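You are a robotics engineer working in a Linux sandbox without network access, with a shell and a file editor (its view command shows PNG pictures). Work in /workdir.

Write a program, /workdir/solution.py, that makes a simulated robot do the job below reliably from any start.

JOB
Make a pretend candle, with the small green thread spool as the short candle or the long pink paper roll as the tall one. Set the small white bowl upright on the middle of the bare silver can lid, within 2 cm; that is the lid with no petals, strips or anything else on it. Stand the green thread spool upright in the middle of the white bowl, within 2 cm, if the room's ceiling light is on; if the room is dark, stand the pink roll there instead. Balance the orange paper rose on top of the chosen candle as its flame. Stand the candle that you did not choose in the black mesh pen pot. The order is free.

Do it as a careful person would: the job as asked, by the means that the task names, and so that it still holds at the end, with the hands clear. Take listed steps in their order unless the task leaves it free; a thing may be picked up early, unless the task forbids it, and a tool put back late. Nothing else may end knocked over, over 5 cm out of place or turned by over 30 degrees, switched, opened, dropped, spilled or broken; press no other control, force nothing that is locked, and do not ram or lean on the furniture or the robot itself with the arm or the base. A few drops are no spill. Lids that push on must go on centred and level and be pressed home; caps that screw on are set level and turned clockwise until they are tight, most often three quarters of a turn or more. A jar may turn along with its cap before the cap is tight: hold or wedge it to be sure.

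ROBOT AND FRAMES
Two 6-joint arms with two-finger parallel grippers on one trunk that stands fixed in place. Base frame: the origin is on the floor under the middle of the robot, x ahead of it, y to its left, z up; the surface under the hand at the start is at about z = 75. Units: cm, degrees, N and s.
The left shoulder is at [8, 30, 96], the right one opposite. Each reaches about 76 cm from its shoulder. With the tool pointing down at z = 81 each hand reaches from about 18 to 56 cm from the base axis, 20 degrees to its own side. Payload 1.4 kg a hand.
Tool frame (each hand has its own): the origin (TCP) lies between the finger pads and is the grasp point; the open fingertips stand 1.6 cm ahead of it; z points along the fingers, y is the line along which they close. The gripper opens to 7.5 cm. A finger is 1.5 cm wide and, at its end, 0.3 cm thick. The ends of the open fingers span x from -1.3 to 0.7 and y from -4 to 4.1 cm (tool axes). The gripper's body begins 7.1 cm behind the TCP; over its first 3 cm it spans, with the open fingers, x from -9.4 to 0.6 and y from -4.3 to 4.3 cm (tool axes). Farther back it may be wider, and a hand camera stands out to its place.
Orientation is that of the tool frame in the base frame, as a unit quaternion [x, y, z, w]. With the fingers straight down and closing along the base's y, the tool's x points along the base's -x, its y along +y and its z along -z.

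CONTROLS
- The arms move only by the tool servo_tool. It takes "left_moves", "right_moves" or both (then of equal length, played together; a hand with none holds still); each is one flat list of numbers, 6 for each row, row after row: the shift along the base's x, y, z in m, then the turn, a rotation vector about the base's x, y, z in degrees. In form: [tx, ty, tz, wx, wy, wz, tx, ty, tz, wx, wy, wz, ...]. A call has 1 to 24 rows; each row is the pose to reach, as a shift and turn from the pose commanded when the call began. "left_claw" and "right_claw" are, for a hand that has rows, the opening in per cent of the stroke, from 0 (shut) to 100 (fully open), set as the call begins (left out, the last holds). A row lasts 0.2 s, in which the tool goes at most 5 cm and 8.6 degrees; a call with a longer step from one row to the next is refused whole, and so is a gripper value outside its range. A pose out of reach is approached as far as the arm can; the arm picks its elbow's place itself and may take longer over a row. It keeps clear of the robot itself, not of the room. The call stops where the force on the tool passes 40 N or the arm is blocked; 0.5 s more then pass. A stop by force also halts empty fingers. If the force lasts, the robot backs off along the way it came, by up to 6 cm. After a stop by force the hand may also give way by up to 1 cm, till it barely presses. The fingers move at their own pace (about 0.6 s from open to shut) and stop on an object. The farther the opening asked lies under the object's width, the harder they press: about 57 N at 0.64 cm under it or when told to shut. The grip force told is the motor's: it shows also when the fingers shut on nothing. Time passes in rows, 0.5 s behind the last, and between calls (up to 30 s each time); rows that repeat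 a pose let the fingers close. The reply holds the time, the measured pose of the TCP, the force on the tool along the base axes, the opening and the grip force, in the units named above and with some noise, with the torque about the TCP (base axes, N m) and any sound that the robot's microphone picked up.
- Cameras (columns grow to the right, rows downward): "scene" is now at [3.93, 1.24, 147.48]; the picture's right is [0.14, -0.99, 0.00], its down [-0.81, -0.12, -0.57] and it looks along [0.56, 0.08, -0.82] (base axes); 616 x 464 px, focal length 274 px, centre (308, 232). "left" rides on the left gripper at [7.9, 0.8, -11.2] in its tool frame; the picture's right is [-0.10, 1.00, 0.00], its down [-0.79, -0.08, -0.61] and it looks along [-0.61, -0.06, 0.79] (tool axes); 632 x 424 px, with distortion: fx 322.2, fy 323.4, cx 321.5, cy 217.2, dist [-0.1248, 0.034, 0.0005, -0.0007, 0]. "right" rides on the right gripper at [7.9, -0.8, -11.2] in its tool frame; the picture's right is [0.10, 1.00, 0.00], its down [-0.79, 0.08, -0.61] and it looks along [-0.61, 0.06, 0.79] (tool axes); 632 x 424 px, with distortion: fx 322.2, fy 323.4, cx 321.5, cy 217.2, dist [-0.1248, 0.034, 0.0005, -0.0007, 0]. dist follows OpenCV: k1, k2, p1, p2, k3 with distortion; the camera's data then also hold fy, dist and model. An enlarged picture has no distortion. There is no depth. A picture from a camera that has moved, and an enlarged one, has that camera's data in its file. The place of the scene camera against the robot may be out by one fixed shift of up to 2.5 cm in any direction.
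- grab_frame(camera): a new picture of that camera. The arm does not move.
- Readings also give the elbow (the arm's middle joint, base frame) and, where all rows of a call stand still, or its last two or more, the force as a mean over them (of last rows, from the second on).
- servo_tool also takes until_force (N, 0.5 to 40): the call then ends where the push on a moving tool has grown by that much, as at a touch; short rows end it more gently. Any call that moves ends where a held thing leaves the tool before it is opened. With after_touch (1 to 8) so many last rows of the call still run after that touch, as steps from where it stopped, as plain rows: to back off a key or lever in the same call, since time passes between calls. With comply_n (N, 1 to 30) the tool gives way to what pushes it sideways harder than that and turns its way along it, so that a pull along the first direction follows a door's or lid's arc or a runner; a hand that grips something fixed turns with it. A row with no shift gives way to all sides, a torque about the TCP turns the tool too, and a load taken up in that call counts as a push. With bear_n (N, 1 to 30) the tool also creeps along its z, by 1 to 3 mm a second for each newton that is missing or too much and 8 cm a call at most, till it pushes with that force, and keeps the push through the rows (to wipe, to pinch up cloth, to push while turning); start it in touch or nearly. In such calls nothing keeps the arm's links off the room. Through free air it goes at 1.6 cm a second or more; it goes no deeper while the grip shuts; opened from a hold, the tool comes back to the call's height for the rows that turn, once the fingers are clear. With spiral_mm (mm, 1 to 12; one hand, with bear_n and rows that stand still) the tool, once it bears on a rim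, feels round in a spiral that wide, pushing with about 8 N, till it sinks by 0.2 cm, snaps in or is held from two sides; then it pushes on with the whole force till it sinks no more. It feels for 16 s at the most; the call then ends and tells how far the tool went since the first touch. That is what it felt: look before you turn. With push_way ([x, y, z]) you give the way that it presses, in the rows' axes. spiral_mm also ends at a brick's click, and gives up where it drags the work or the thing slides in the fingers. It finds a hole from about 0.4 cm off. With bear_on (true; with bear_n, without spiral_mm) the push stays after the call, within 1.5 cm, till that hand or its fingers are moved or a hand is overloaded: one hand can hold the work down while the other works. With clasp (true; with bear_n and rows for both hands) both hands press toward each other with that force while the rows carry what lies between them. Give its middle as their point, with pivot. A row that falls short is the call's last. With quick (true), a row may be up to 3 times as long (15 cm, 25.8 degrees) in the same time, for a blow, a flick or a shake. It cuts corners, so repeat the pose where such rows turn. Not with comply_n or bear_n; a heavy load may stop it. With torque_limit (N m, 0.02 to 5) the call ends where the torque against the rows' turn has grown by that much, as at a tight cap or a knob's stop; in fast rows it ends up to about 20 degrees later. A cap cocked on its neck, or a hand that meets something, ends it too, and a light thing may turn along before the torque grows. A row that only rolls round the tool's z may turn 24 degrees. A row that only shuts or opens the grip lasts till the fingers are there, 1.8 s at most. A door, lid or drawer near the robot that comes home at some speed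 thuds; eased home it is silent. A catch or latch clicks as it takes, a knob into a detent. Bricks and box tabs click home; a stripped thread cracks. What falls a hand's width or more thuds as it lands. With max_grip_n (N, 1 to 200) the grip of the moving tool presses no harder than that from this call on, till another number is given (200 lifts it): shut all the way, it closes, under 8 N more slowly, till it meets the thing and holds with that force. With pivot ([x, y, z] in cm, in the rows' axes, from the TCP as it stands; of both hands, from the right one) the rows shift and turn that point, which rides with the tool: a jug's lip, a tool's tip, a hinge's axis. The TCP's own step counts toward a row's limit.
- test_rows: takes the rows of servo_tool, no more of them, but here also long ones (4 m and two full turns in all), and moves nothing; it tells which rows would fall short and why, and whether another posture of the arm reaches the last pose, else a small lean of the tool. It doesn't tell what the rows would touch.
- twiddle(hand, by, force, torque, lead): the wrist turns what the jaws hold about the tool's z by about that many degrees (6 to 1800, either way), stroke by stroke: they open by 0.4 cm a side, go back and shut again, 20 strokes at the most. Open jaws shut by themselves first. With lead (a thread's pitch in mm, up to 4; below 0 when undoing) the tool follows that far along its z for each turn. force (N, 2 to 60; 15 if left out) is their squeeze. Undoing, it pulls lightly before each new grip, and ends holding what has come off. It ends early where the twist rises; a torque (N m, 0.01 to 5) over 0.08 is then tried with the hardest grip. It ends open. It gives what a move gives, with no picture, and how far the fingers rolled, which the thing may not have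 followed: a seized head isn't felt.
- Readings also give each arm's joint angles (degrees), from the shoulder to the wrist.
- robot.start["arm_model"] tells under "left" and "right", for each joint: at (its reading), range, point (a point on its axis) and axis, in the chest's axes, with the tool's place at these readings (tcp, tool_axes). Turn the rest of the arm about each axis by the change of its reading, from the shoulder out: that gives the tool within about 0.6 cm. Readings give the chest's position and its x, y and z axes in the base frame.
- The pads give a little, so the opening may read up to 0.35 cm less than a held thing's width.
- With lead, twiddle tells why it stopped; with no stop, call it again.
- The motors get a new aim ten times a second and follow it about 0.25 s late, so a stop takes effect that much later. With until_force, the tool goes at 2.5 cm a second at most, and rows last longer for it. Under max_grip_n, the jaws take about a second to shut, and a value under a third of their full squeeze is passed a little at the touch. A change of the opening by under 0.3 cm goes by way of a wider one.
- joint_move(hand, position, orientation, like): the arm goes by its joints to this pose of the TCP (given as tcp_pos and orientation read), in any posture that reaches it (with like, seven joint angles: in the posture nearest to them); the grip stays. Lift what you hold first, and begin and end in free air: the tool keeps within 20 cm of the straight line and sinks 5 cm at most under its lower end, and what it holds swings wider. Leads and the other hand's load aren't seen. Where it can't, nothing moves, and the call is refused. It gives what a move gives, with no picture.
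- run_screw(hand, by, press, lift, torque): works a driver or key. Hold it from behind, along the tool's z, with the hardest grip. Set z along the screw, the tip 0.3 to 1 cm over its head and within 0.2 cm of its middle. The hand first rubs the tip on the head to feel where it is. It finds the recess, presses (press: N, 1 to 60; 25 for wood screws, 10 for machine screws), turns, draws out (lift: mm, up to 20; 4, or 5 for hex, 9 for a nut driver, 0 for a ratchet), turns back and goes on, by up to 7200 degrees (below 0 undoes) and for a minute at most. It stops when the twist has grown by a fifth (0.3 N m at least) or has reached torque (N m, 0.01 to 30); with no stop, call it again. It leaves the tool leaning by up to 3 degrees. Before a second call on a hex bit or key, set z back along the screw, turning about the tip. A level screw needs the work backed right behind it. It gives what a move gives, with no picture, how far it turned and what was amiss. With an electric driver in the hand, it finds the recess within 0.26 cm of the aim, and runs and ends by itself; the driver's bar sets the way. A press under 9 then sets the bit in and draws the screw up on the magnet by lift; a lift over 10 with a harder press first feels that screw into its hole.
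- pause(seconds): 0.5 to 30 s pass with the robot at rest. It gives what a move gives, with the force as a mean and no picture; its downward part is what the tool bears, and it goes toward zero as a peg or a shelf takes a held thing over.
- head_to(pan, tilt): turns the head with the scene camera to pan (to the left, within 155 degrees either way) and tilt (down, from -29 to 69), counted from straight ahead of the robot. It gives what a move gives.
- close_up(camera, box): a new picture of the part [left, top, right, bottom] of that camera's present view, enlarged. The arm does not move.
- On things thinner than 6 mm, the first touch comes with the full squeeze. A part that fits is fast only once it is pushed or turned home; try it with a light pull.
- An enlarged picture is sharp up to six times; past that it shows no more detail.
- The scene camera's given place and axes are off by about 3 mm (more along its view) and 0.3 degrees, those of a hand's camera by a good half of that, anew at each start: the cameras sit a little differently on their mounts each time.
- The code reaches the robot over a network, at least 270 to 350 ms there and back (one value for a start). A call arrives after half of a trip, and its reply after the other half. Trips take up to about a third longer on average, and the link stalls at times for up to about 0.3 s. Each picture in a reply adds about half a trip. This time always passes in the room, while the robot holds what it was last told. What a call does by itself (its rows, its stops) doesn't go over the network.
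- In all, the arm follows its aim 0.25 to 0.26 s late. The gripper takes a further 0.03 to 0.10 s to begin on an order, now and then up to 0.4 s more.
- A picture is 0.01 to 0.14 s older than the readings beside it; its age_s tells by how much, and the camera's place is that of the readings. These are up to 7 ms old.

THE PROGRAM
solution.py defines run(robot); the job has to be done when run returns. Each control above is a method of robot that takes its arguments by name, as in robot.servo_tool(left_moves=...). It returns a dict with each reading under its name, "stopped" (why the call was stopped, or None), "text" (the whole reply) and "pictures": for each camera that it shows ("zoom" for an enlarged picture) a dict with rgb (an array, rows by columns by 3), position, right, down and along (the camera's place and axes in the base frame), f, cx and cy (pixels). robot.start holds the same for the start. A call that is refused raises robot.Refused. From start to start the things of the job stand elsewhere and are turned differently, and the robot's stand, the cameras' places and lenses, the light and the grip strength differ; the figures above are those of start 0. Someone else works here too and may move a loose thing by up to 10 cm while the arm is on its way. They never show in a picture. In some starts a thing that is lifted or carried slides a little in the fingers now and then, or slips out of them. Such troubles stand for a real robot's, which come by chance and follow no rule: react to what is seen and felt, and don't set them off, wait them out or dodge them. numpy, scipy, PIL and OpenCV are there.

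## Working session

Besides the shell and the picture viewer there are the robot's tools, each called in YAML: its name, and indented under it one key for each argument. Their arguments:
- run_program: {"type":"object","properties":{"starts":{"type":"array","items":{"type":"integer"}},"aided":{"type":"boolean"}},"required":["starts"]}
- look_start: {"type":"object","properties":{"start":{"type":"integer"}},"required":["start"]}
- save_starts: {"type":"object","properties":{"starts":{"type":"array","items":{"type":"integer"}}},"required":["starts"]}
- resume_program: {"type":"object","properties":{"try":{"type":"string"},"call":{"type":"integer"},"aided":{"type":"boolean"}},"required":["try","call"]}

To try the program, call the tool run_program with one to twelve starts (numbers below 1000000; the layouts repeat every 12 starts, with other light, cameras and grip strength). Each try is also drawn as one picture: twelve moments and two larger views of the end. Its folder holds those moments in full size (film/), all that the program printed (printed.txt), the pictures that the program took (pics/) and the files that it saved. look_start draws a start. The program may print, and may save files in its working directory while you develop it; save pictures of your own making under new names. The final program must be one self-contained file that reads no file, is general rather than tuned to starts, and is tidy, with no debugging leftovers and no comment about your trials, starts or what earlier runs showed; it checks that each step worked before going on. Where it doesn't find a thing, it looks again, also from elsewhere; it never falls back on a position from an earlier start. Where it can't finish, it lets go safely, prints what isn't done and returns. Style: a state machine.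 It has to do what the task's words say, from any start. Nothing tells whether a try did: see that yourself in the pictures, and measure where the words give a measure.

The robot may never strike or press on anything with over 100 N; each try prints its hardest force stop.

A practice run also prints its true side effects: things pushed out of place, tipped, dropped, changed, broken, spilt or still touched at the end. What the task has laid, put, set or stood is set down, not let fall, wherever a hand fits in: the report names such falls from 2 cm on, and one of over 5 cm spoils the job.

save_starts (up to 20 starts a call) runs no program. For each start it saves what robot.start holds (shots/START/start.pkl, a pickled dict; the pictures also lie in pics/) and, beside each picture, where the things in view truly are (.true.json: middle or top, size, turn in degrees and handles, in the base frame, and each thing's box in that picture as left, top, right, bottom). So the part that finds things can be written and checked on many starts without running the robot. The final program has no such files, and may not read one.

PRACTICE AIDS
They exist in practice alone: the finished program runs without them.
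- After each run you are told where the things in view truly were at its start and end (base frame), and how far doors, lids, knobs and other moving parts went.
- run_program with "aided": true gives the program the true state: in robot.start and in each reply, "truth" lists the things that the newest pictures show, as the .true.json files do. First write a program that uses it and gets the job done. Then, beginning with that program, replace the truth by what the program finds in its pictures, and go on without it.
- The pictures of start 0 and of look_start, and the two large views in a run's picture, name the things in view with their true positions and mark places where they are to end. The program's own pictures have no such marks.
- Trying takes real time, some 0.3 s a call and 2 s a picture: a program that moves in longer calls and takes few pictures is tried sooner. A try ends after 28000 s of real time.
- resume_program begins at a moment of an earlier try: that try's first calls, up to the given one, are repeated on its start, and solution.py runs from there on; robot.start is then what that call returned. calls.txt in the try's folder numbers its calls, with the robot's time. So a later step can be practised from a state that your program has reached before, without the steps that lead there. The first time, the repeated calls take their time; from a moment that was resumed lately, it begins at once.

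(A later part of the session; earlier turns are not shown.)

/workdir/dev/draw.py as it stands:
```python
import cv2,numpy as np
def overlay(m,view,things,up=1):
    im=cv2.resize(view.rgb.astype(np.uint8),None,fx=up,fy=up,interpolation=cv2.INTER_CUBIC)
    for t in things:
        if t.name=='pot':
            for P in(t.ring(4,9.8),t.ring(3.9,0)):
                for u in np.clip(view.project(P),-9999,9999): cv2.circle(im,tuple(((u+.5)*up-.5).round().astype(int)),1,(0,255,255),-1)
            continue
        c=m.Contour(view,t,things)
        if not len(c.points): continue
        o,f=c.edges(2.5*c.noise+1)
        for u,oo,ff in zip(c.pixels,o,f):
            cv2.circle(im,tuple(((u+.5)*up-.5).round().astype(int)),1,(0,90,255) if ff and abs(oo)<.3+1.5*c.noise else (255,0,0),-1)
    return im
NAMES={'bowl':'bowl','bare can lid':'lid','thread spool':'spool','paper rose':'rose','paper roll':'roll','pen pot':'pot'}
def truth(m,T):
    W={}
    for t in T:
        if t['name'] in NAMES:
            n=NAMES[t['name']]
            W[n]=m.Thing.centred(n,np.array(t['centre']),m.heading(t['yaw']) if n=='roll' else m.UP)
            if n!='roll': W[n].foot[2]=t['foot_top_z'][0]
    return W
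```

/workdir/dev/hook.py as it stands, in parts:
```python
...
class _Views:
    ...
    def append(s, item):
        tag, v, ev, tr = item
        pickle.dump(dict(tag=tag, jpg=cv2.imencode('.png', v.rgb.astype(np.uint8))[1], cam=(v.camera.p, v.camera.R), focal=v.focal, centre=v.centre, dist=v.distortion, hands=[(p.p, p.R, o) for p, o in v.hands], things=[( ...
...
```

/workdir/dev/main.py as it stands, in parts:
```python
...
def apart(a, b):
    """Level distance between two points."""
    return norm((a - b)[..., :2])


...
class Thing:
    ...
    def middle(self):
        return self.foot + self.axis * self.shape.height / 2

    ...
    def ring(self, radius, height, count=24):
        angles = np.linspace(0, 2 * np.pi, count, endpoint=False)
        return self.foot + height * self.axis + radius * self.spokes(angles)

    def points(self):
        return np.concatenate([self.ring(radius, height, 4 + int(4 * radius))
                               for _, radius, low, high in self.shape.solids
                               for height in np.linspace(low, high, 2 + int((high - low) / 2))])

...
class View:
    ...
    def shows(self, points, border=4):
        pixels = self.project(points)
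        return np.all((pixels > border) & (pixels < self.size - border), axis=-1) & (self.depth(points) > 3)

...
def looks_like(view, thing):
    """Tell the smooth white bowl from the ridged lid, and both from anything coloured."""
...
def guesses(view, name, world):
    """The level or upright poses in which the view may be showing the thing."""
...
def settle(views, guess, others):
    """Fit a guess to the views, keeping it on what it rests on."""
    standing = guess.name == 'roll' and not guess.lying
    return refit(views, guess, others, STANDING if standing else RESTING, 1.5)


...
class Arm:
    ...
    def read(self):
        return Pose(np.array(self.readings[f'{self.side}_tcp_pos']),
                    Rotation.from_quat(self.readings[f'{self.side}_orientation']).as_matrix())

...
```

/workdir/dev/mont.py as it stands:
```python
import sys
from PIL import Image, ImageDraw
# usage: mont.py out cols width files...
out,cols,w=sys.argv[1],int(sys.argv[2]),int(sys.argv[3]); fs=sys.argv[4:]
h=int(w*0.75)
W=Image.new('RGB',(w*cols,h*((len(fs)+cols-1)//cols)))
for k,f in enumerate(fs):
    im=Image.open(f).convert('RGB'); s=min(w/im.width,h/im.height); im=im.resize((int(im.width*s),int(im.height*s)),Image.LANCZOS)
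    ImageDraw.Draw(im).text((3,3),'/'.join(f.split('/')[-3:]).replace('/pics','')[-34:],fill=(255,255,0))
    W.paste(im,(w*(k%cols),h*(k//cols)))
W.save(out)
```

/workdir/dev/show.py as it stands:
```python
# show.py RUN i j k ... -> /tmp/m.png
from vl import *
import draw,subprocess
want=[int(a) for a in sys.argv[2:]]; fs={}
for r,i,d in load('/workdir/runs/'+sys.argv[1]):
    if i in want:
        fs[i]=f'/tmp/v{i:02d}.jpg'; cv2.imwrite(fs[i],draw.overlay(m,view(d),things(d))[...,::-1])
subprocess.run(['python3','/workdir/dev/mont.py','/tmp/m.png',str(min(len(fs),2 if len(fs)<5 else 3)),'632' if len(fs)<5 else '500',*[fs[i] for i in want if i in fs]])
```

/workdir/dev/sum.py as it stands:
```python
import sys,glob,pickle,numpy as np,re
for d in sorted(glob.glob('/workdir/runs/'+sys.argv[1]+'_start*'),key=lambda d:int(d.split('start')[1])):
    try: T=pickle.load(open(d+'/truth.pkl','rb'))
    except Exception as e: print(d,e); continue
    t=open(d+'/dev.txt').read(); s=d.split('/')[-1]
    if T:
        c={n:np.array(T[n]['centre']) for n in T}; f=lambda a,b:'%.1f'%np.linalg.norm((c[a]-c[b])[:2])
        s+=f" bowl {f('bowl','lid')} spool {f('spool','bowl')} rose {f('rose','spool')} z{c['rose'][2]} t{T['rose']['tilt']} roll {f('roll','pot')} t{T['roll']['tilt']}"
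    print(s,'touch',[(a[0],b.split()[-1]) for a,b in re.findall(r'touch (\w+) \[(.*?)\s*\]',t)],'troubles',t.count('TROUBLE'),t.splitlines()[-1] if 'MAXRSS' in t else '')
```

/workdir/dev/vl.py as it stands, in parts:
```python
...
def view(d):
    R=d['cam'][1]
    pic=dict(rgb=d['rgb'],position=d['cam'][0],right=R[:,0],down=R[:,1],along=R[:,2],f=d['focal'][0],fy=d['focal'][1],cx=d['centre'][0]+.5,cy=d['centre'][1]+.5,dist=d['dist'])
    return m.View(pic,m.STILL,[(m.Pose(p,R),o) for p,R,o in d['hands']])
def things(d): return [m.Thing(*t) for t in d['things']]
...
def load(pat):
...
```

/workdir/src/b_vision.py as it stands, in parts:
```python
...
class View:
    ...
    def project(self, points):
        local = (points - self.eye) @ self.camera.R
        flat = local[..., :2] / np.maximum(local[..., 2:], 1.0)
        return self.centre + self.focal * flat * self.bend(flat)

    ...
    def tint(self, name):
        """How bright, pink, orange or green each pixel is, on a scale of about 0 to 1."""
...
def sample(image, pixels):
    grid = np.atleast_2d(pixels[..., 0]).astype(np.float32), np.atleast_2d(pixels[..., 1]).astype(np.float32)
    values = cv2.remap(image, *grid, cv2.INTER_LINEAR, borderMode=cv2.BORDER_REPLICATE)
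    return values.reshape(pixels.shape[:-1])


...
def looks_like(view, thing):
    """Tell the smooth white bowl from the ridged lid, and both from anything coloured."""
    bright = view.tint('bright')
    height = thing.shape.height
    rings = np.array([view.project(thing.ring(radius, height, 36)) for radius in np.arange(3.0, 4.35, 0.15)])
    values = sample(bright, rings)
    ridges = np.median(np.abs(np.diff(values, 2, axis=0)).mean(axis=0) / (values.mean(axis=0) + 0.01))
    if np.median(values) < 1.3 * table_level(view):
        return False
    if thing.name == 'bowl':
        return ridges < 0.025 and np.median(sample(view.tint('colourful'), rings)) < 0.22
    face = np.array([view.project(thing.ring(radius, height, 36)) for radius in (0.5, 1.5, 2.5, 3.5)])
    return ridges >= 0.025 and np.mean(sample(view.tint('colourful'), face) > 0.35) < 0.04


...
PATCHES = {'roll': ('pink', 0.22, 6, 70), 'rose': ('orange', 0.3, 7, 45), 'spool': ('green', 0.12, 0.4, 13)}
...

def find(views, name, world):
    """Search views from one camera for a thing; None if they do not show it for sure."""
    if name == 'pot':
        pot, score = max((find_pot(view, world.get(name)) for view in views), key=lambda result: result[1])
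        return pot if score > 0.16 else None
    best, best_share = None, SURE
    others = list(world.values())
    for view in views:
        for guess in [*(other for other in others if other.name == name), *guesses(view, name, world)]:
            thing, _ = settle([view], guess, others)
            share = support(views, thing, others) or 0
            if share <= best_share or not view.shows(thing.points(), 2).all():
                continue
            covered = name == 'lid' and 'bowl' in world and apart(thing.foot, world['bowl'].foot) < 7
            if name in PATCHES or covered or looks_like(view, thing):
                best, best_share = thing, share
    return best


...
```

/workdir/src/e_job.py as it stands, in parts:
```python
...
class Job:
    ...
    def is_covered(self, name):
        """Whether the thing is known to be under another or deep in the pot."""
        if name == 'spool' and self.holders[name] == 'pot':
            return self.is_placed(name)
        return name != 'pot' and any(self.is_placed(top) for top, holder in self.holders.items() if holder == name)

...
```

run_program:
  starts: [20002,21000,22007,23001,24010,25003,26006,27005]
  aided: true

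```text
start 20002: the program ran to its end; ended at 369 s after 209 calls; force stops 0; side effects: none; picture: runs/017_start20002/film.png
truly, at the start (base frame, cm): bowl middle [36.3, 23.5, 76.9], turned -96.0 degrees; bare can lid middle [45.6, 6.7, 75.1], turned -64.0 degrees; thread spool middle [28.7, 6.5, 77.1], turned 50.0 degrees; bead bowl top [36.3, 23.5, 75.7], turned -96.0 degrees; paper rose middle [48.3, -12.3, 76.2], turned 180.0 degrees; paper roll middle [32.9, -11.4, 76.1], turned -8.0 degrees; pen pot middle [39.9, -27.2, 79.9], turned -170.0 degrees; water bowl middle [39.0, 56.0, 77.8], turned -90.0 degrees; glue gun switch middle [67.0, 39.5, 90.7], slid to 0.0 (shut 0.0, open 1.2); paper sheet middle [67.0, -27.0, 75.1]; glue gun middle [72.1, 40.4, 83.8], turned 10.0 degrees; battery pack middle [70.0, 40.0, 76.1], turned 10.0 degrees; sponge middle [57.5, 60.0, 76.6]; paper scrap middle [72.4, 15.0, 79.0]; paper sheet middle [68.3, -9.9, 75.0]; wiping cloth middle [74.9, 20.3, 75.1]
truly, at the end (base frame, cm): bowl middle [45.8, 6.8, 77.0], turned -102.0 degrees; bare can lid middle [45.6, 6.7, 75.1], turned -65.0 degrees; thread spool middle [46.3, 7.1, 78.0], turned 30.0 degrees; bead bowl top [45.8, 6.8, 75.9], turned -102.0 degrees; paper rose middle [45.9, 7.0, 81.3], turned -170.0 degrees; paper roll middle [40.6, -27.2, 85.6], turned 128.0 degrees; pen pot middle [39.9, -27.2, 79.9], turned -170.0 degrees; water bowl middle [39.0, 56.0, 77.8], turned -90.0 degrees; hot glue stick middle [63.1, 38.8, 88.4], slid to 0.0 (shut 0.0, open 4.4); sponge middle [57.5, 60.0, 76.6]
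truly, parts that move: glue gun switch slides from 0 (shut) to 12 (open) mm: 0 at the start, 0 to 0 on the way, 0 at the end; hot glue stick slides from 0 (shut) to 44 (open) mm: 0 at the start, 0 to 0 on the way, 0 at the end
The room is lit, so the spool is the candle.
FAULT bowl bowl [ 0.56 -2.58  0.  ]
Moving the bowl to the lid with the left hand.
Trouble while in APPROACH: the bowl is not where it was
Taking a closer look at the bowl.
Moving the bowl to the lid with the left hand.
Moving the spool to the bowl with the right hand.
Moving the rose to the spool with the right hand.
Moving the roll to the pot with the right hand.
The candle is made and the spare one stands in the pen pot.

start 21000: the program ran to its end; ended at 326 s after 187 calls; force stops 0; side effects: none; picture: runs/017_start21000/film.png
truly, at the start (base frame, cm): bowl middle [44.2, 21.2, 76.9], turned -67.0 degrees; bare can lid middle [49.7, 6.2, 75.1], turned 176.0 degrees; thread spool middle [37.5, 8.9, 77.1], turned 36.0 degrees; bead bowl top [44.2, 21.2, 75.7], turned -67.0 degrees; paper rose middle [55.6, -3.0, 76.2], turned -34.0 degrees; paper roll middle [41.4, -7.6, 76.1], turned 39.0 degrees; pen pot middle [50.8, -26.4, 79.9], turned -47.0 degrees; water bowl middle [44.0, 56.0, 77.8], turned -90.0 degrees; paper sheet middle [72.0, -27.0, 75.1]; glue gun middle [77.1, 40.4, 83.8], turned 10.0 degrees; battery pack middle [75.0, 40.0, 76.1], turned 10.0 degrees; sponge middle [62.5, 60.0, 76.6]; paper sheet middle [73.3, -9.9, 75.0]; paper scrap middle [77.4, 15.0, 79.0]; wiping cloth middle [79.9, 20.3, 75.1]; paper scrap middle [79.2, 12.5, 79.0]
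truly, at the end (base frame, cm): bowl middle [50.4, 5.5, 77.0], turned -47.0 degrees; bare can lid middle [49.7, 6.2, 75.1], turned 176.0 degrees; thread spool middle [50.7, 5.6, 78.0], turned 37.0 degrees; bead bowl top [50.4, 5.5, 75.9], turned -47.0 degrees; paper rose middle [50.8, 5.8, 81.3], turned 7.0 degrees; paper roll middle [50.6, -26.2, 85.6], turned 86.0 degrees; pen pot middle [50.8, -26.4, 79.9], turned -47.0 degrees; water bowl middle [44.0, 56.0, 77.8], turned -90.0 degrees; hot glue stick middle [68.1, 38.8, 88.4], slid to 0.0 (shut 0.0, open 4.4)
truly, parts that move: hot glue stick slides from 0 (shut) to 44 (open) mm: 0 at the start, 0 to 0 on the way, 0 at the end; glue gun trigger slides from 0 (shut) to 10 (open) mm: -0 at the start, -0 to -0 on the way, -0 at the end
The room is lit, so the spool is the candle.
FAULT bowl lid [5.18 7.08 0.  ]
Moving the bowl to the lid with the left hand.
Trouble while in AIM: the lid is not where it was
Moving the spool to the bowl with the right hand.
Moving the rose to the spool with the right hand.
Moving the roll to the pot with the right hand.
The candle is made and the spare one stands in the pen pot.

start 22007: the program ran to its end; ended at 352 s after 200 calls; force stops 0; side effects: none; picture: runs/017_start22007/film.png
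truly, at the start (base frame, cm): bowl middle [42.9, 37.6, 76.9], turned 33.0 degrees; bare can lid middle [37.4, 9.7, 75.1], turned -72.0 degrees; thread spool middle [43.5, 21.6, 77.1], turned -53.0 degrees; bead bowl top [42.9, 37.6, 75.7], turned 33.0 degrees; paper rose middle [43.8, -3.6, 76.2], turned 165.0 degrees; paper roll middle [27.0, -7.0, 76.1], turned -87.0 degrees; pen pot middle [38.0, -18.4, 79.9], turned 75.0 degrees; glue gun switch middle [62.0, 44.5, 90.7], slid to 0.0 (shut 0.0, open 1.2); paper sheet middle [62.0, -22.0, 75.1]; glue gun middle [67.1, 45.4, 83.8], turned 10.0 degrees; paper scrap middle [67.4, 20.0, 79.0]; wiping cloth middle [69.9, 25.3, 75.1]; paper scrap middle [69.2, 17.5, 79.0]; water bowl middle [34.0, 61.0, 77.8], turned -90.0 degrees; tassel stand middle [72.2, 16.7, 83.8], turned -90.0 degrees; ruler middle [73.5, -20.4, 79.1], turned -121.0 degrees
truly, at the end (base frame, cm): bowl middle [37.2, 9.7, 77.0], turned 19.0 degrees; bare can lid middle [37.4, 9.7, 75.1], turned -72.0 degrees; thread spool middle [37.5, 9.5, 78.0], turned -62.0 degrees; bead bowl top [37.2, 9.7, 75.9], turned 19.0 degrees; paper rose middle [37.5, 9.6, 81.3], turned 164.0 degrees; paper roll middle [37.5, -18.0, 85.6], turned -57.0 degrees; pen pot middle [38.0, -18.4, 79.9], turned 75.0 degrees; water bowl middle [34.0, 61.0, 77.8], turned -90.0 degrees; hot glue stick middle [58.1, 43.8, 88.4], slid to 0.0 (shut 0.0, open 4.4); glue gun middle [67.1, 45.4, 83.8], turned 10.0 degrees; sponge middle [52.5, 65.0, 76.6]
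truly, parts that move: glue gun switch slides from 0 (shut) to 12 (open) mm: 0 at the start, 0 to 0 on the way, 0 at the end; hot glue stick slides from 0 (shut) to 44 (open) mm: 0 at the start, 0 to 0 on the way, 0 at the end
The room is lit, so the spool is the candle.
Moving the bowl to the lid with the left hand.
FAULT spool spool [-6.93  0.88  0.  ]
Moving the spool to the bowl with the left hand.
Trouble while in APPROACH: the spool is not where it was
Taking a closer look at the spool.
Moving the spool to the bowl with the left hand.
Moving the rose to the spool with the left hand.
Moving the roll to the pot with the right hand.
The candle is made and the spare one stands in the pen pot.

start 23001: the program ran to its end; ended at 453 s after 258 calls; force stops 0; side effects: none; picture: runs/017_start23001/film.png
truly, at the start (base frame, cm): bowl middle [46.5, 16.2, 76.9], turned -21.0 degrees; bare can lid middle [35.6, 1.4, 75.1], turned 127.0 degrees; thread spool middle [26.5, 16.8, 77.1], turned -121.0 degrees; bead bowl top [46.5, 16.2, 75.7], turned -21.0 degrees; paper rose middle [49.3, -5.5, 76.2], turned 56.0 degrees; paper roll middle [36.7, -25.6, 76.1], turned -47.0 degrees; pen pot middle [45.1, -43.1, 79.9], turned -116.0 degrees; hot glue stick middle [63.1, 33.8, 88.4], slid to 0.0 (shut 0.0, open 4.4); water bowl middle [39.0, 51.0, 77.8], turned -90.0 degrees; paper sheet middle [67.0, -32.0, 75.1]; glue gun middle [72.1, 35.4, 83.8], turned 10.0 degrees; sponge middle [57.5, 55.0, 76.6]; battery pack middle [70.0, 35.0, 76.1], turned 10.0 degrees; paper sheet middle [68.3, -14.9, 75.0]; can lid with two petals middle [76.0, -21.9, 79.1], turned -90.0 degrees; paper scrap middle [72.4, 10.0, 79.0]
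truly, at the end (base frame, cm): bowl middle [35.8, 1.3, 77.0], turned -56.0 degrees; bare can lid middle [35.6, 1.4, 75.1], turned 127.0 degrees; bead bowl top [35.8, 1.3, 75.9], turned -56.0 degrees; paper rose middle [35.9, 1.3, 81.3], turned 45.0 degrees; paper roll middle [45.1, -43.1, 85.6], turned 26.0 degrees; pen pot middle [45.1, -43.1, 79.9], turned -116.0 degrees; water bowl middle [39.0, 51.0, 77.8], turned -90.0 degrees; sponge middle [57.5, 55.0, 76.6]
truly, parts that move: hot glue stick slides from 0 (shut) to 44 (open) mm: 0 at the start, 0 to 0 on the way, 0 at the end; glue gun trigger slides from 0 (shut) to 10 (open) mm: -0 at the start, -0 to -0 on the way, -0 at the end; glue gun switch slides from 0 (shut) to 12 (open) mm: 0 at the start, 0 to 0 on the way, 0 at the end
The room is lit, so the spool is the candle.
Moving the bowl to the lid with the left hand.
Trouble while in APPROACH: the bowl is not where it was
Taking a closer look at the bowl.
Moving the bowl to the lid with the left hand.
FAULT spool stack [-1.98  3.82  0.  ]
Moving the spool to the bowl with the right hand.
Trouble while in AIM: the bowl is not where it was
Moving the spool to the bowl with the right hand.
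Moving the rose to the spool with the right hand.
Moving the roll to the pot with the right hand.
The candle is made and the spare one stands in the pen pot.

start 24010: the program ran to its end; ended at 357 s after 206 calls; force stops 0; side effects: none; picture: runs/017_start24010/film.png
truly, at the start (base frame, cm): bowl middle [36.3, 23.5, 76.9], turned -96.0 degrees; bare can lid middle [45.6, 6.7, 75.1], turned -64.0 degrees; thread spool middle [28.7, 6.5, 77.1], turned 50.0 degrees; bead bowl top [36.3, 23.5, 75.7], turned -96.0 degrees; paper rose middle [48.3, -12.3, 76.2], turned 180.0 degrees; paper roll middle [32.9, -11.4, 76.1], turned -8.0 degrees; pen pot middle [39.9, -27.2, 79.9], turned -170.0 degrees; water bowl middle [39.0, 56.0, 77.8], turned -90.0 degrees; glue gun switch middle [67.0, 39.5, 90.7], slid to 0.0 (shut 0.0, open 1.2); paper sheet middle [67.0, -27.0, 75.1]; glue gun middle [72.1, 40.4, 83.8], turned 10.0 degrees; battery pack middle [70.0, 40.0, 76.1], turned 10.0 degrees; sponge middle [57.5, 60.0, 76.6]; paper sheet middle [68.3, -9.9, 75.0]; paper scrap middle [72.4, 15.0, 79.0]; wiping cloth middle [74.9, 20.3, 75.1]
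truly, at the end (base frame, cm): bowl middle [45.5, 6.4, 77.0], turned -109.0 degrees; bare can lid middle [45.6, 6.7, 75.1], turned -64.0 degrees; thread spool middle [45.7, 6.6, 78.0], turned 10.0 degrees; bead bowl top [45.5, 6.4, 75.9], turned -109.0 degrees; paper rose middle [45.7, 6.7, 81.3], turned -179.0 degrees; paper roll middle [40.2, -27.0, 85.6], turned 153.0 degrees; pen pot middle [39.9, -27.2, 79.9], turned -170.0 degrees; water bowl middle [39.0, 56.0, 77.8], turned -90.0 degrees; hot glue stick middle [63.1, 38.8, 88.4], slid to 0.0 (shut 0.0, open 4.4); sponge middle [57.5, 60.0, 76.6]
truly, parts that move: glue gun switch slides from 0 (shut) to 12 (open) mm: 0 at the start, 0 to 0 on the way, 0 at the end; hot glue stick slides from 0 (shut) to 44 (open) mm: 0 at the start, 0 to 0 on the way, 0 at the end; glue gun trigger slides from 0 (shut) to 10 (open) mm: -0 at the start, -0 to -0 on the way, -0 at the end; stapler arm turns from 0 (shut) to 9 (open) degrees: -0 at the start, -0 to -0 on the way, -0 at the end
The room is lit, so the spool is the candle.
Moving the bowl to the lid with the left hand.
Moving the spool to the bowl with the right hand.
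FAULT rose rose [-0.99 -4.69  0.  ]
Moving the rose to the spool with the right hand.
Trouble while in APPROACH: the rose is not where it was
Taking a closer look at the rose.
Moving the rose to the spool with the right hand.
Moving the roll to the pot with the right hand.
The candle is made and the spare one stands in the pen pot.

start 25003: the program ran to its end; ended at 643 s after 353 calls; force stops 0; side effects: none; picture: runs/017_start25003/film.png
truly, at the start (base frame, cm): bowl middle [51.2, 8.4, 76.9], turned 164.0 degrees; bare can lid middle [35.0, -3.2, 75.1], turned 97.0 degrees; thread spool middle [38.9, 10.3, 77.1], turned -50.0 degrees; bead bowl top [51.2, 8.4, 75.7], turned 164.0 degrees; paper rose middle [45.6, -7.3, 76.2], turned -64.0 degrees; paper roll middle [34.6, -23.0, 76.1], turned -162.0 degrees; pen pot middle [44.3, -41.2, 79.9], turned -160.0 degrees; hot glue stick middle [63.1, 33.8, 88.4], slid to 0.0 (shut 0.0, open 4.4); water bowl middle [39.0, 51.0, 77.8], turned -90.0 degrees; paper sheet middle [67.0, -32.0, 75.1]; glue gun middle [72.1, 35.4, 83.8], turned 10.0 degrees; sponge middle [57.5, 55.0, 76.6]; battery pack middle [70.0, 35.0, 76.1], turned 10.0 degrees; paper sheet middle [68.3, -14.9, 75.0]; can lid with two petals middle [76.0, -21.9, 79.1], turned -90.0 degrees; paper scrap middle [72.4, 10.0, 79.0]
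truly, at the end (base frame, cm): bowl middle [35.1, -3.2, 77.0], turned 154.0 degrees; bare can lid middle [35.0, -3.2, 75.1], turned 97.0 degrees; thread spool middle [35.5, -3.0, 78.0], turned -112.0 degrees; bead bowl top [35.1, -3.2, 75.9], turned 154.0 degrees; paper rose middle [35.6, -2.9, 81.3], turned -44.0 degrees; paper roll middle [45.3, -41.8, 85.6], turned -1.0 degrees; pen pot middle [44.3, -41.2, 79.9], turned -160.0 degrees; water bowl middle [39.0, 51.0, 77.8], turned -90.0 degrees; sponge middle [57.5, 55.0, 76.6]
truly, parts that move: hot glue stick slides from 0 (shut) to 44 (open) mm: 0 at the start, 0 to 0 on the way, 0 at the end; glue gun switch slides from 0 (shut) to 12 (open) mm: 0 at the start, 0 to 0 on the way, 0 at the end
The room is lit, so the spool is the candle.
Moving the bowl to the lid with the left hand.
Moving the spool to the bowl with the left hand.
FAULT rose stack [2.09 1.44 0.  ]
Moving the rose to the spool with the left hand.
Trouble while in APPROACH: the rose is not where it was
Taking a closer look at the rose.
Looking again for: lid
Moving the spool to a free spot with the right hand.
Moving the bowl to the lid with the right hand.
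Trouble while in AIM: the lid is not where it was
Moving the spool to the bowl with the right hand.
Moving the rose to the spool with the left hand.
Moving the roll to the pot with the right hand.
The candle is made and the spare one stands in the pen pot.

start 26006: the program ran to its end; ended at 382 s after 217 calls; force stops 0; side effects: none; picture: runs/017_start26006/film.png
truly, at the start (base frame, cm): bowl middle [54.5, 8.5, 76.9], turned 9.0 degrees; bare can lid middle [49.1, -4.3, 75.1], turned 26.0 degrees; thread spool middle [44.6, 15.0, 77.1], turned -62.0 degrees; bead bowl top [54.5, 8.5, 75.7], turned 9.0 degrees; paper rose middle [48.5, -19.8, 76.2], turned -83.0 degrees; paper roll middle [32.2, -6.0, 76.1], turned 80.0 degrees; pen pot middle [45.2, -37.1, 79.9], turned 23.0 degrees; water bowl middle [44.0, 51.0, 77.8], turned -90.0 degrees; hot glue stick middle [68.1, 33.8, 88.4], slid to 0.0 (shut 0.0, open 4.4); paper sheet middle [72.0, -32.0, 75.1]; glue gun middle [77.1, 35.4, 83.8], turned 10.0 degrees; sponge middle [62.5, 55.0, 76.6]; battery pack middle [75.0, 35.0, 76.1], turned 10.0 degrees; paper sheet middle [73.3, -14.9, 75.0]; can lid with two petals middle [81.0, -21.9, 79.1], turned -90.0 degrees; paper scrap middle [77.4, 10.0, 79.0]
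truly, at the end (base frame, cm): bowl middle [49.4, -4.5, 77.0], turned -7.0 degrees; bare can lid middle [49.1, -4.3, 75.1], turned 26.0 degrees; thread spool middle [49.5, -4.6, 78.0], turned -62.0 degrees; bead bowl top [49.4, -4.5, 75.9], turned -7.0 degrees; paper rose middle [49.6, -4.5, 81.3], turned -83.0 degrees; paper roll middle [44.8, -36.3, 85.6], turned -1.0 degrees; pen pot middle [45.2, -37.1, 79.9], turned 23.0 degrees; water bowl middle [44.0, 51.0, 77.8], turned -90.0 degrees; sponge middle [62.5, 55.0, 76.6]; hot glue stick middle [68.1, 33.8, 88.4], slid to 0.0 (shut 0.0, open 4.4)
truly, parts that move: hot glue stick slides from 0 (shut) to 44 (open) mm: 0 at the start, 0 to 0 on the way, 0 at the end; glue gun switch slides from 0 (shut) to 12 (open) mm: 0 at the start, 0 to 0 on the way, 0 at the end
The room is lit, so the spool is the candle.
Moving the bowl to the lid with the left hand.
Moving the spool to the bowl with the left hand.
Moving the rose to the spool with the right hand.
FAULT roll roll [1.85 2.93 0.  ]
Moving the roll to the pot with the right hand.
Trouble while in APPROACH: the roll is not where it was
Taking a closer look at the roll.
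Moving the roll to the pot with the right hand.
The candle is made and the spare one stands in the pen pot.

start 27005: the program ran to its end; ended at 370 s after 217 calls; force stops 0; side effects: none; picture: runs/017_start27005/film.png
truly, at the start (base frame, cm): bowl middle [39.5, 27.9, 76.9], turned -24.0 degrees; bare can lid middle [48.3, 7.7, 75.1], turned 164.0 degrees; thread spool middle [27.4, 22.7, 77.1], turned 7.0 degrees; bead bowl top [39.5, 27.9, 75.7], turned -24.0 degrees; paper rose middle [50.8, -7.8, 76.2], turned 101.0 degrees; paper roll middle [35.8, -16.5, 76.1], turned 99.0 degrees; pen pot middle [45.4, -21.9, 79.9], turned 62.0 degrees; water bowl middle [39.0, 56.0, 77.8], turned -90.0 degrees; paper sheet middle [67.0, -27.0, 75.1]; glue gun middle [72.1, 40.4, 83.8], turned 10.0 degrees; battery pack middle [70.0, 40.0, 76.1], turned 10.0 degrees; sponge middle [57.5, 60.0, 76.6]; paper sheet middle [68.3, -9.9, 75.0]; paper scrap middle [72.4, 15.0, 79.0]; wiping cloth middle [74.9, 20.3, 75.1]; can lid with two petals middle [76.0, -16.9, 79.1], turned -90.0 degrees
truly, at the end (base frame, cm): bowl middle [48.0, 7.5, 77.0], turned -66.0 degrees; bare can lid middle [48.3, 7.7, 75.1], turned 164.0 degrees; thread spool middle [48.3, 7.7, 78.0], turned -42.0 degrees; bead bowl top [48.0, 7.5, 75.9], turned -66.0 degrees; paper rose middle [48.2, 7.5, 81.3], turned 112.0 degrees; paper roll middle [45.8, -21.8, 85.6], turned 66.0 degrees; pen pot middle [45.4, -21.9, 79.9], turned 62.0 degrees; water bowl middle [39.0, 56.0, 77.8], turned -90.0 degrees; hot glue stick middle [63.1, 38.8, 88.4], slid to 0.0 (shut 0.0, open 4.4); sponge middle [57.5, 60.0, 76.6]
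truly, parts that move: hot glue stick slides from 0 (shut) to 44 (open) mm: 0 at the start, 0 to 0 on the way, 0 at the end; glue gun switch slides from 0 (shut) to 12 (open) mm: 0 at the start, 0 to 0 on the way, 0 at the end
The room is lit, so the spool is the candle.
Moving the bowl to the lid with the left hand.
Trouble while in APPROACH: the bowl is not where it was
Taking a closer look at the bowl.
Moving the bowl to the lid with the left hand.
Moving the spool to the bowl with the right hand.
Moving the rose to the spool with the right hand.
FAULT roll pot [ 0.98 -4.1   0.  ]
Moving the roll to the pot with the right hand.
Trouble while in AIM: the pot is not where it was
The candle is made and the spare one stands in the pen pot.
```

```bash
cd /workdir; python3 dev/sum.py 017; for s in 23001 27005; do grep -v '^    #' runs/017_start$s/dev.txt | sed -n 7,9p | cut -c1-200; done; grep -v '^    #' runs/017_start23001/dev.txt | grep -B4 -A12 'TROUBLE aim' | cut -c1-230;  grep -v '^    #' runs/017_start25003/dev.txt | sed -n '/FAULT/,$p' | grep -v 'load\|^[A-Z]' | cut -c1-210 | head -24
```

```text
017_start20002 bowl 0.2 spool 0.6 rose 0.4 z81.3 t0 roll 0.7 t90 touch [('T', '0.12'), ('T', '-0.04'), ('F', '-0.16'), ('T', '0.36')] troubles 1 MAXRSS MB 205 cpu 76
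017_start21000 bowl 1.0 spool 0.3 rose 0.2 z81.3 t0 roll 0.3 t90 touch [('T', '-0.04'), ('T', '0.08'), ('T', '0.49'), ('T', '-0.14')] troubles 1 MAXRSS MB 205 cpu 71
017_start22007 bowl 0.2 spool 0.4 rose 0.1 z81.3 t0 roll 0.6 t90 touch [('F', '-0.25'), ('F', '-0.07'), ('F', '-0.17'), ('T', '-1.27')] troubles 1 MAXRSS MB 204 cpu 78
017_start23001 bowl 0.2 spool 0.2 rose 0.1 z81.3 t0 roll 0.0 t90 touch [('F', '-0.11'), ('T', '0.98'), ('T', '0.01'), ('F', '-0.17'), ('T', '-0.13')] troubles 2 MAXRSS MB 204 cpu 86
017_start24010 bowl 0.3 spool 0.3 rose 0.1 z81.3 t0 roll 0.4 t90 touch [('F', '-0.18'), ('T', '0.05'), ('T', '0.2'), ('T', '0.06')] troubles 1 MAXRSS MB 200 cpu 75
017_start25003 bowl 0.1 spool 0.4 rose 0.1 z81.3 t0 roll 1.2 t90 touch [('T', '-0.06'), ('F', '-0.07'), ('F', '-0.06'), ('F', '-0.06'), ('F', '-0.07'), ('F', '-0.06'), ('T', '0.85')] troubles 2 MAXRSS MB 204 cpu 133
017_start26006 bowl 0.4 spool 0.1 rose 0.1 z81.3 t0 roll 0.9 t90 touch [('T', '-0.07'), ('F', '-0.18'), ('T', '-0.'), ('T', '-1.43')] troubles 1 MAXRSS MB 206 cpu 73
017_start27005 bowl 0.4 spool 0.4 rose 0.2 z81.3 t0 roll 0.4 t90 touch [('F', '-0.1'), ('T', '-0.04'), ('T', '0.21'), ('T', '-0.1')] troubles 2 MAXRSS MB 204 cpu 69
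  look 2 err [ 0.14  1.3  -0.53] [-0.1  1.5 -2.3] {'bowl': 0.0, 'lid': 1.0, 'roll': 1.0}
  confirm False bowl[-7.14 -1.71 -0.05]t0/0 
  TROUBLE approach the bowl is not where it was
  look 2 err [-0.45  0.01  0.06] [-1.3 -0.2 -0.4] {'bowl': 0.0, 'rose': 1.0}
  confirm False bowl[-3.47 -8.53 -0.05]t0/0 
  TROUBLE approach the bowl is not where it was
AIM #82 t=163.6
  look 24 err [ 0.85  0.49 -0.8 ] [-1.1 -0.5 -0.7] {'rose': 1.0, 'bowl': 0.03, 'spool': 0.86}
  load [ 0.8  -0.    0.41] [-0.49  0.01 -0.87] spool[0.4  1.04 0.08]t2/1 1.0
  confirm False bowl[-1.84  4.87  0.  ]t0/0 
  TROUBLE aim the bowl is not where it was
RECOVER #83 t=163.6
  lost ['pot']
  lost ['bowl']
  lost ['rose']
  lost ['roll']
  look 25 err [ 0.99 -0.04 -0.3 ] [0.4 0.6 0.3] {'lid': 0.0, 'rose': 1.0, 'bowl': 0.03, 'spool': 1.0}
  lost ['bowl']
  world 26 missing [] pot[-0.1  1.1  0. ]t0/0 lid[1.91 0.37 0.  ]t0/0 rose[0.1  0.97 0.  ]t0/0 roll[0.12 1.01 0.  ]t90/0 bowl[-1.84  4.87  0.  ]t0/0
CARRY #87 t=165.7
AIM #88 t=172.6
  look 28 err [ 0.99 -0.04 -0.3 ] [0.4 0.6 0.3] {'spool': 0.83}
  load [0.77 0.12 0.47] [-0.49  0.01 -0.87] spool[0.11 0.82 0.92]t1/4 1.0
  plan rose spool left [35.69 -1.61 81.35] [0. 0. 1.] pick [43.93 -6.83 77.14] [ 0.3  -0.17 -0.94]
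  look 22 err [-1.67  1.08 -0.7 ] [1.6 0.4 1.4] {'rose': 0.0, 'roll': 1.0, 'bowl': 0.06}
  confirm False rose[5.63 5.47 0.  ]t0/0 
  TROUBLE approach the rose is not where it was
  lost ['lid']
  world 23 missing ['lid'] pot[-2.05  0.7   0.  ]t0/0 rose[-1.87  0.58  0.  ]t0/0 roll[-1.8   0.62  0.  ]t90/0 bowl[-1.64  0.68  0.  ]t0/0 spool[-1.65  0.64  0.  ]t0/0
  look 27 err [-1.47  1.38 -0.78] [2.2 0.6 1. ] {'roll': 1.0, 'bowl': 1.0}
  triangulate 28 ('rose[-1.77  0.66 -0.  ]t0/0', array([ 36.53, -11.64,  76.2 ]), array([-0., -0.,  1.])) {'name': 'paper rose', 'centre': [38.3, -12.3, 76.2], 'size': [5.2, 5.2, 2.4], 'yaw': -74.0, 'tilt': 0, 
  world 30 missing [] pot[-2.05  0.7   0.  ]t0/0 roll[-1.8   0.62  0.  ]t90/0 bowl[-1.64  0.68  0.  ]t0/0 spool[-1.65  0.64  0.  ]t0/0 rose[-1.77  0.66 -0.  ]t0/0 lid[ 0.25 -1.05  0.  ]t0/0
  plan spool None right [42.    5.   77.15] [0. 0. 1.] pick [33.65 -3.06 79.45] [-0.    0.34 -0.94]
  lost ['pot']
  look 32 err [-1.06  0.1  -0.3 ] [-1.5  0.3  0. ] {'bowl': 1.0, 'spool': 0.87, 'lid': 0.07}
  confirm True spool[-1.69  0.65  0.  ]t0/0 
  look 33 err [-1.11  0.11 -0.22] [-1.6  0.3  0.1] {'bowl': 1.0, 'spool': 0.91, 'lid': 0.06}
  confirm True spool[-1.7   0.64 -0.  ]t0/0 
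  look 35 err [-1.15  0.14 -0.39] [-1.5  0.1  0.4] {'bowl': 1.0, 'lid': 0.11, 'spool': 1.0}
  look 36 err [-0.81 -0.23 -0.74] [-1.   1.1  2.2] {'bowl': 1.0, 'spool': 0.44}
  look 37 err [-0.66 -0.36 -0.7 ] [-1.3  1.4  2.6] {'bowl': 1.0, 'spool': 0.41}
  touch False [-0.03  0.02 -0.06]
  look 38 err [-1.14 -0.31 -0.28] [-0.9  0.1  4.3] {'bowl': 1.0, 'spool': 0.91}
  confirm True spool[-1.65  0.8   0.05]t0/0 
  world 39 missing [] pot[-2.05  0.7   0.  ]t0/0 roll[-1.83  0.61  0.  ]t90/0 bowl[-1.64  0.59  0.  ]t0/0 rose[-1.89  0.61 -0.  ]t0/0 lid[ 20.06 -37.89   0.  ]t0/0 spool[-1.61  0.68  0.05]t0/0
  plan bowl lid right [ 55.06 -41.09  77.  ] [0. 0. 1.] pick [29.03 -2.02 78.25] [ 0.28  0.13 -0.95]
  lost ['pot']
```

```bash
cd /workdir/dev; cat > t_lid.py <<'E'
from vl import *
A=[];B=[]
for r,i,d in load('/workdir/runs/'+sys.argv[1]):
    if d['tag']!='survey' or i>45: continue
    v=view(d); W={t.name:t for t in things(d)}; T=d['truth']
    if 'lid' not in T or not W: continue
    ref=next(n for n in ('rose','spool','bowl') if n in W and n in T); off=W[ref].middle-T[ref]['centre']
    w={k:t for k,t in W.items() if k!='lid'}
    for g in m.guesses(v,'lid',w):
        t,s=m.settle([v],g,list(w.values()))
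        if not s or not v.shows(t.points(),2).all(): continue
        e=m.apart(t.middle-off,np.array(T['lid']['centre'])); cov='bowl' in w and m.apart(t.foot,w['bowl'].foot)<7
        ok=m.looks_like(v,t)
        if e<1 and not cov: A.append((s,ok))
        elif e>1 and s>.45 and (ok or cov): B.append(s); print(r,i,t.foot,round(e,1),round(s,2),ok,cov)
A=np.array(A); print(len(A),np.sort(A[:,0])[:12],A[:,1].mean())
E
(OMP_NUM_THREADS=1 python3 t_lid.py '01[35]_*' > /tmp/l0.txt 2>&1 &  OMP_NUM_THREADS=1 python3 t_lid.py '01[67]_*' > /tmp/l1.txt 2>&1; wait); tail -n 25 /tmp/l0.txt /tmp/l1.txt; python3 show.py 017_start25003 39 40 41 29
```

```text
==> /tmp/l0.txt <==
015_start12002 14 [ 62.05 -39.98  75.  ] 39.2 0.48 True False
015_start12002 42 [49.46 -2.67 75.  ] 1.4 0.97 False True
015_start12002 43 [49.5  -2.75 75.  ] 1.5 1.0 False True
015_start12012 0 [ 61.43 -37.8   75.  ] 44.5 0.47 True False
015_start12012 10 [ 61.31 -37.68  75.  ] 44.5 0.51 True False
015_start12012 20 [ 61.36 -37.76  75.  ] 44.4 0.51 True False
015_start12012 24 [ 62.76 -52.4   75.  ] 59.1 0.54 True False
015_start12012 28 [ 61.32 -37.7   75.  ] 44.5 0.49 True False
015_start12012 39 [ 61.   -39.72  75.  ] 46.4 0.52 True False
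015_start12012 40 [ 63.05 -62.5   75.  ] 69.1 0.67 True False
015_start12012 41 [ 59.46 -40.88  75.  ] 47.2 0.45 True False
015_start13007 0 [ 51.24 -30.29  75.  ] 43.8 0.46 True False
015_start13007 0 [ 51.59 -37.98  75.  ] 51.2 0.48 True False
015_start13007 34 [ 51.84 -38.62  75.  ] 52.0 0.54 True False
015_start13007 34 [ 54.59 -35.92  75.  ] 50.4 0.52 True False
015_start13007 43 [ 51.33 -30.34  75.  ] 43.9 0.48 True False
015_start16008 4 [ 61.85 -37.01  75.  ] 43.9 0.45 True False
015_start16008 14 [ 61.86 -37.01  75.  ] 44.0 0.45 True False
015_start16008 24 [ 61.86 -37.02  75.  ] 44.0 0.45 True False
015_start17009 16 [50.45  6.31 75.  ] 2.8 0.45 False True
015_start18010 0 [ 56.38 -35.83  75.  ] 45.1 0.54 True False
015_start18010 5 [ 56.48 -35.78  75.  ] 45.0 0.46 True False
015_start18010 17 [ 56.48 -35.78  75.  ] 44.9 0.46 True False
015_start19011 0 [ 55.76 -37.57  75.  ] 50.6 0.48 True False
42 [0.8  0.8  0.88 0.88 0.88 0.88 0.89 0.89 0.91 0.91 0.91 0.91] 1.0

==> /tmp/l1.txt <==
017_start23001 42 [ 57.12 -40.83  75.  ] 48.2 0.48 True False
017_start24010 0 [ 56.99 -35.23  75.  ] 44.9 0.54 True False
017_start24010 4 [ 56.97 -35.26  75.  ] 44.9 0.48 True False
017_start24010 14 [ 58.97 -51.8   75.  ] 61.5 0.53 True False
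017_start24010 23 [ 56.97 -35.26  75.  ] 45.0 0.46 True False
017_start24010 23 [ 56.23 -42.36  75.  ] 51.7 0.5 True False
017_start25003 0 [ 54.97 -41.14  75.  ] 44.1 0.52 True False
017_start25003 10 [ 54.98 -41.13  75.  ] 44.2 0.53 True False
017_start25003 20 [ 55.   -41.16  75.  ] 44.1 0.52 True False
017_start25003 25 [ 54.99 -41.15  75.  ] 44.3 0.53 True False
017_start25003 30 [35.25 -4.25 75.  ] 2.6 0.56 False True
017_start25003 40 [ 55.06 -41.09  75.  ] 44.3 0.55 True False
017_start25003 44 [ 56.75 -62.29  75.  ] 64.2 0.54 True False
017_start25003 44 [ 55.26 -41.07  75.  ] 44.4 0.51 True False
017_start26006 33 [ 62.92 -40.48  75.  ] 39.2 0.54 True False
017_start27005 0 [ 56.08 -37.9   75.  ] 45.3 0.54 True False
017_start27005 3 [ 56.05 -38.    75.  ] 45.4 0.46 True False
017_start27005 3 [ 56.45 -45.83  75.  ] 53.2 0.52 True False
017_start27005 5 [ 56.02 -37.98  75.  ] 45.4 0.5 True False
017_start27005 12 [ 56.05 -37.99  75.  ] 45.4 0.46 True False
017_start27005 12 [ 56.45 -45.83  75.  ] 53.2 0.54 True False
017_start27005 22 [ 56.04 -38.01  75.  ] 45.4 0.46 True False
017_start27005 22 [ 56.46 -45.9   75.  ] 53.2 0.5 True False
017_start27005 38 [ 56.03 -37.98  75.  ] 45.5 0.5 True False
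36 [0.73 0.77 0.79 0.79 0.79 0.79 0.79 0.84 0.84 0.89 0.91 0.91] 1.0
```

View /tmp/m.png

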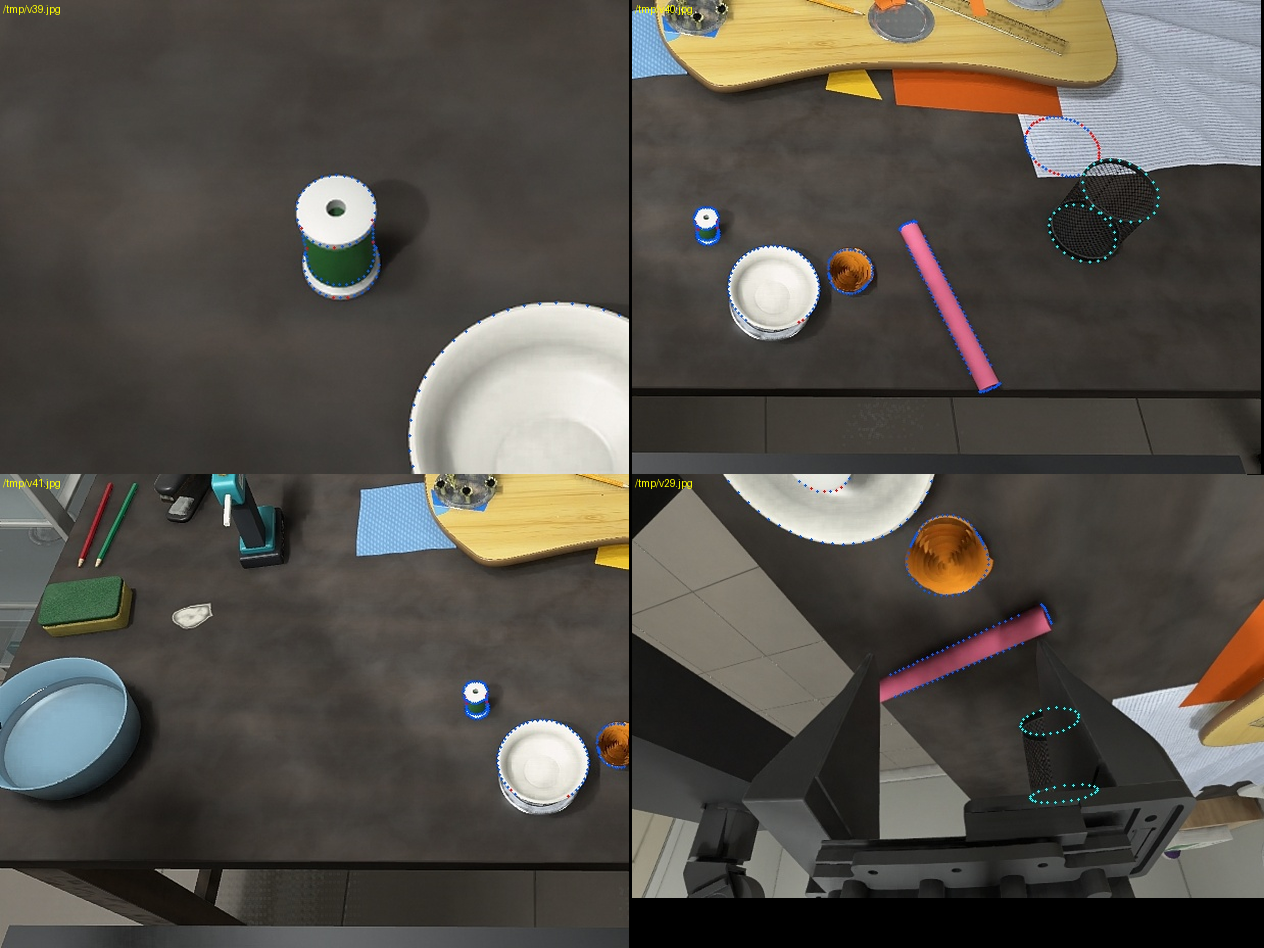

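```bash
cd /workdir; python3 - <<'E'
p='src/b_vision.py'; s=open(p).read()
def rep(a,b,n=1):
    global s
    assert s.count(a)>=1,a
    s=s.replace(a,b)
rep('''    return ridges >= 0.025 and np.mean(sample(view.tint('colourful'), face) > 0.35) < 0.04
''','''    bare = np.mean(sample(view.tint('colourful'), face) > 0.35) < 0.04
    around = sample(bright, view.project(thing.ring(5.6, height, 36)))
    return ridges >= 0.025 and bare and np.percentile(around, 75) < 0.8 * np.median(values)
''')
rep('''    """Tell the smooth white bowl from the ridged lid, and both from anything coloured."""''','''    """Tell the smooth white bowl from the ridged lid, and both from cloth and anything coloured."""''')
rep('''            covered = name == 'lid' and 'bowl' in world and apart(thing.foot, world['bowl'].foot) < 7
            if name in PATCHES or covered or looks_like(view, thing):
''','''            if name in PATCHES or guess is world.get('lid') and is_lid_covered(world) or looks_like(view, thing):
''')
rep('''def find(views, name, world):''','''def is_lid_covered(world):
    return 'lid' in world and 'bowl' in world and apart(world['lid'].foot, world['bowl'].foot) < 7


def find(views, name, world):''')
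open(p,'w').write(s)
p='src/e_job.py'; s=open(p).read()
rep('''        if name == 'spool' and self.holders[name] == 'pot':
''','''        if name == 'lid':
            return is_lid_covered(self.world)
        if name == 'spool' and self.holders[name] == 'pot':
''')
open(p,'w').write(s)
E
sh dev/build.sh dev; cd dev; sed -i 's/s>.45 and (ok or cov)/s>.4 and ok/' t_lid.py;  (OMP_NUM_THREADS=1 python3 t_lid.py '01[235]_*' > /tmp/l0.txt 2>&1 &  OMP_NUM_THREADS=1 python3 t_lid.py '01[467]_*' > /tmp/l1.txt 2>&1; wait); tail -n 12 /tmp/l0.txt /tmp/l1.txt
cat > t_false.py <<'E'
# runner-up (false) shares and true shares for every thing in the logged survey tiles
from vl import *
import collections
T_,F_=collections.defaultdict(list),collections.defaultdict(list)
for r,i,d in load('/workdir/runs/'+sys.argv[1]):
    if d['tag']!='survey' or i>40 or d['focal'][0]>900: continue
    v=view(d); W={t.name:t for t in things(d)}; T=d['truth']
    for name in ('bowl','rose','spool','roll'):
        if name not in W: continue
        w={k:t for k,t in W.items() if k!=name}; best=0
        for g in m.guesses(v,name,w):
            t,s=m.settle([v],g,list(w.values()))
            if not s or not v.shows(t.points(),2).all() or not (name in m.PATCHES or m.looks_like(v,t)): continue
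            e=m.apart(t.middle,W[name].middle)
            if e>11: F_[name].append((round(s,2),r[4:],i,t.middle.round().tolist()))
            elif e<.5 and i<2: best=max(best,s)
        if best: T_[name].append(best)
for n in T_: print(n,'true',np.sort(T_[n])[:6],'false',sorted(F_[n],reverse=True)[:4])
E
(OMP_NUM_THREADS=1 python3 t_false.py '01[35]_*' > /tmp/l0.txt 2>&1 &  OMP_NUM_THREADS=1 python3 t_false.py '01[67]_*' > /tmp/l1.txt 2>&1; wait); cat /tmp/l0.txt /tmp/l1.txt | sed 's/np.float64//g'
```

```text
==> /tmp/l0.txt <==
66 [0.73 0.73 0.77 0.77 0.77 0.77 0.8  0.8  0.8  0.8  0.88 0.88] 1.0

==> /tmp/l1.txt <==
Traceback (most recent call last):
  File "/workdir/dev/t_lid.py", line 7, in <module>
    ref=next(n for n in ('rose','spool','bowl') if n in W and n in T); off=W[ref].middle-T[ref]['centre']
StopIteration
roll true [1. 1. 1. 1. 1. 1.] false [(0.91, 'start21', 33, [57.0, -54.0, 76.0]), (0.67, 'start17', 34, [64.0, -30.0, 76.0])]
bowl true [1. 1. 1. 1. 1. 1.] false [(0.43, 'start17009', 16, [71.0, 11.0, 77.0]), (0.39, 'start17009', 17, [71.0, 11.0, 77.0]), (0.39, 'start13', 33, [51.0, -42.0, 77.0]), (0.38, 'start17', 34, [57.0, -35.0, 77.0])]
rose true [0.93 0.96 1.   1.   1.   1.  ] false [(0.87, 'start17', 34, [65.0, -35.0, 76.0]), (0.48, 'start17009', 13, [68.0, -10.0, 76.0]), (0.37, 'start18010', 1, [67.0, -8.0, 76.0]), (0.37, 'start17009', 17, [68.0, -9.0, 76.0])]
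spool true [0.85 0.86 0.86 0.86 0.87 0.87] false [(0.36, 'start13007', 1, [67.0, 68.0, 76.0]), (0.33, 'start13007', 21, [68.0, 68.0, 76.0]), (0.31, 'start13007', 37, [68.0, 68.0, 76.0]), (0.31, 'start13007', 31, [67.0, 68.0, 76.0])]
rose true [0.89 0.91 0.93 0.93 0.94 0.94] false [(0.35, 'start17009', 0, [69.0, -7.0, 76.0]), (0.31, 'start28', 31, [66.0, -10.0, 76.0]), (0.26, 'start17009', 21, [68.0, -9.0, 76.0]), (0.26, 'start17009', 11, [68.0, -9.0, 76.0])]
roll true [1. 1. 1. 1. 1. 1.] false [(0.61, 'start33', 38, [57.0, -58.0, 76.0]), (0.61, 'start31', 39, [58.0, -55.0, 76.0]), (0.61, 'start30', 39, [40.0, -40.0, 76.0]), (0.61, 'start17009', 38, [63.0, -27.0, 76.0])]
bowl true [1. 1. 1. 1. 1. 1.] false [(0.5, 'start24010', 25, [54.0, -34.0, 77.0]), (0.47, 'start23001', 26, [52.0, -32.0, 77.0]), (0.42, 'start24010', 20, [54.0, -34.0, 77.0]), (0.42, 'start24010', 10, [54.0, -34.0, 77.0])]
spool true [0.84 0.84 0.85 0.85 0.85 0.86] false [(0.38, 'start30', 31, [67.0, 57.0, 76.0]), (0.38, 'start30', 21, [67.0, 57.0, 76.0]), (0.38, 'start30', 11, [66.0, 57.0, 76.0]), (0.34, 'start30', 1, [67.0, 57.0, 76.0])]
```

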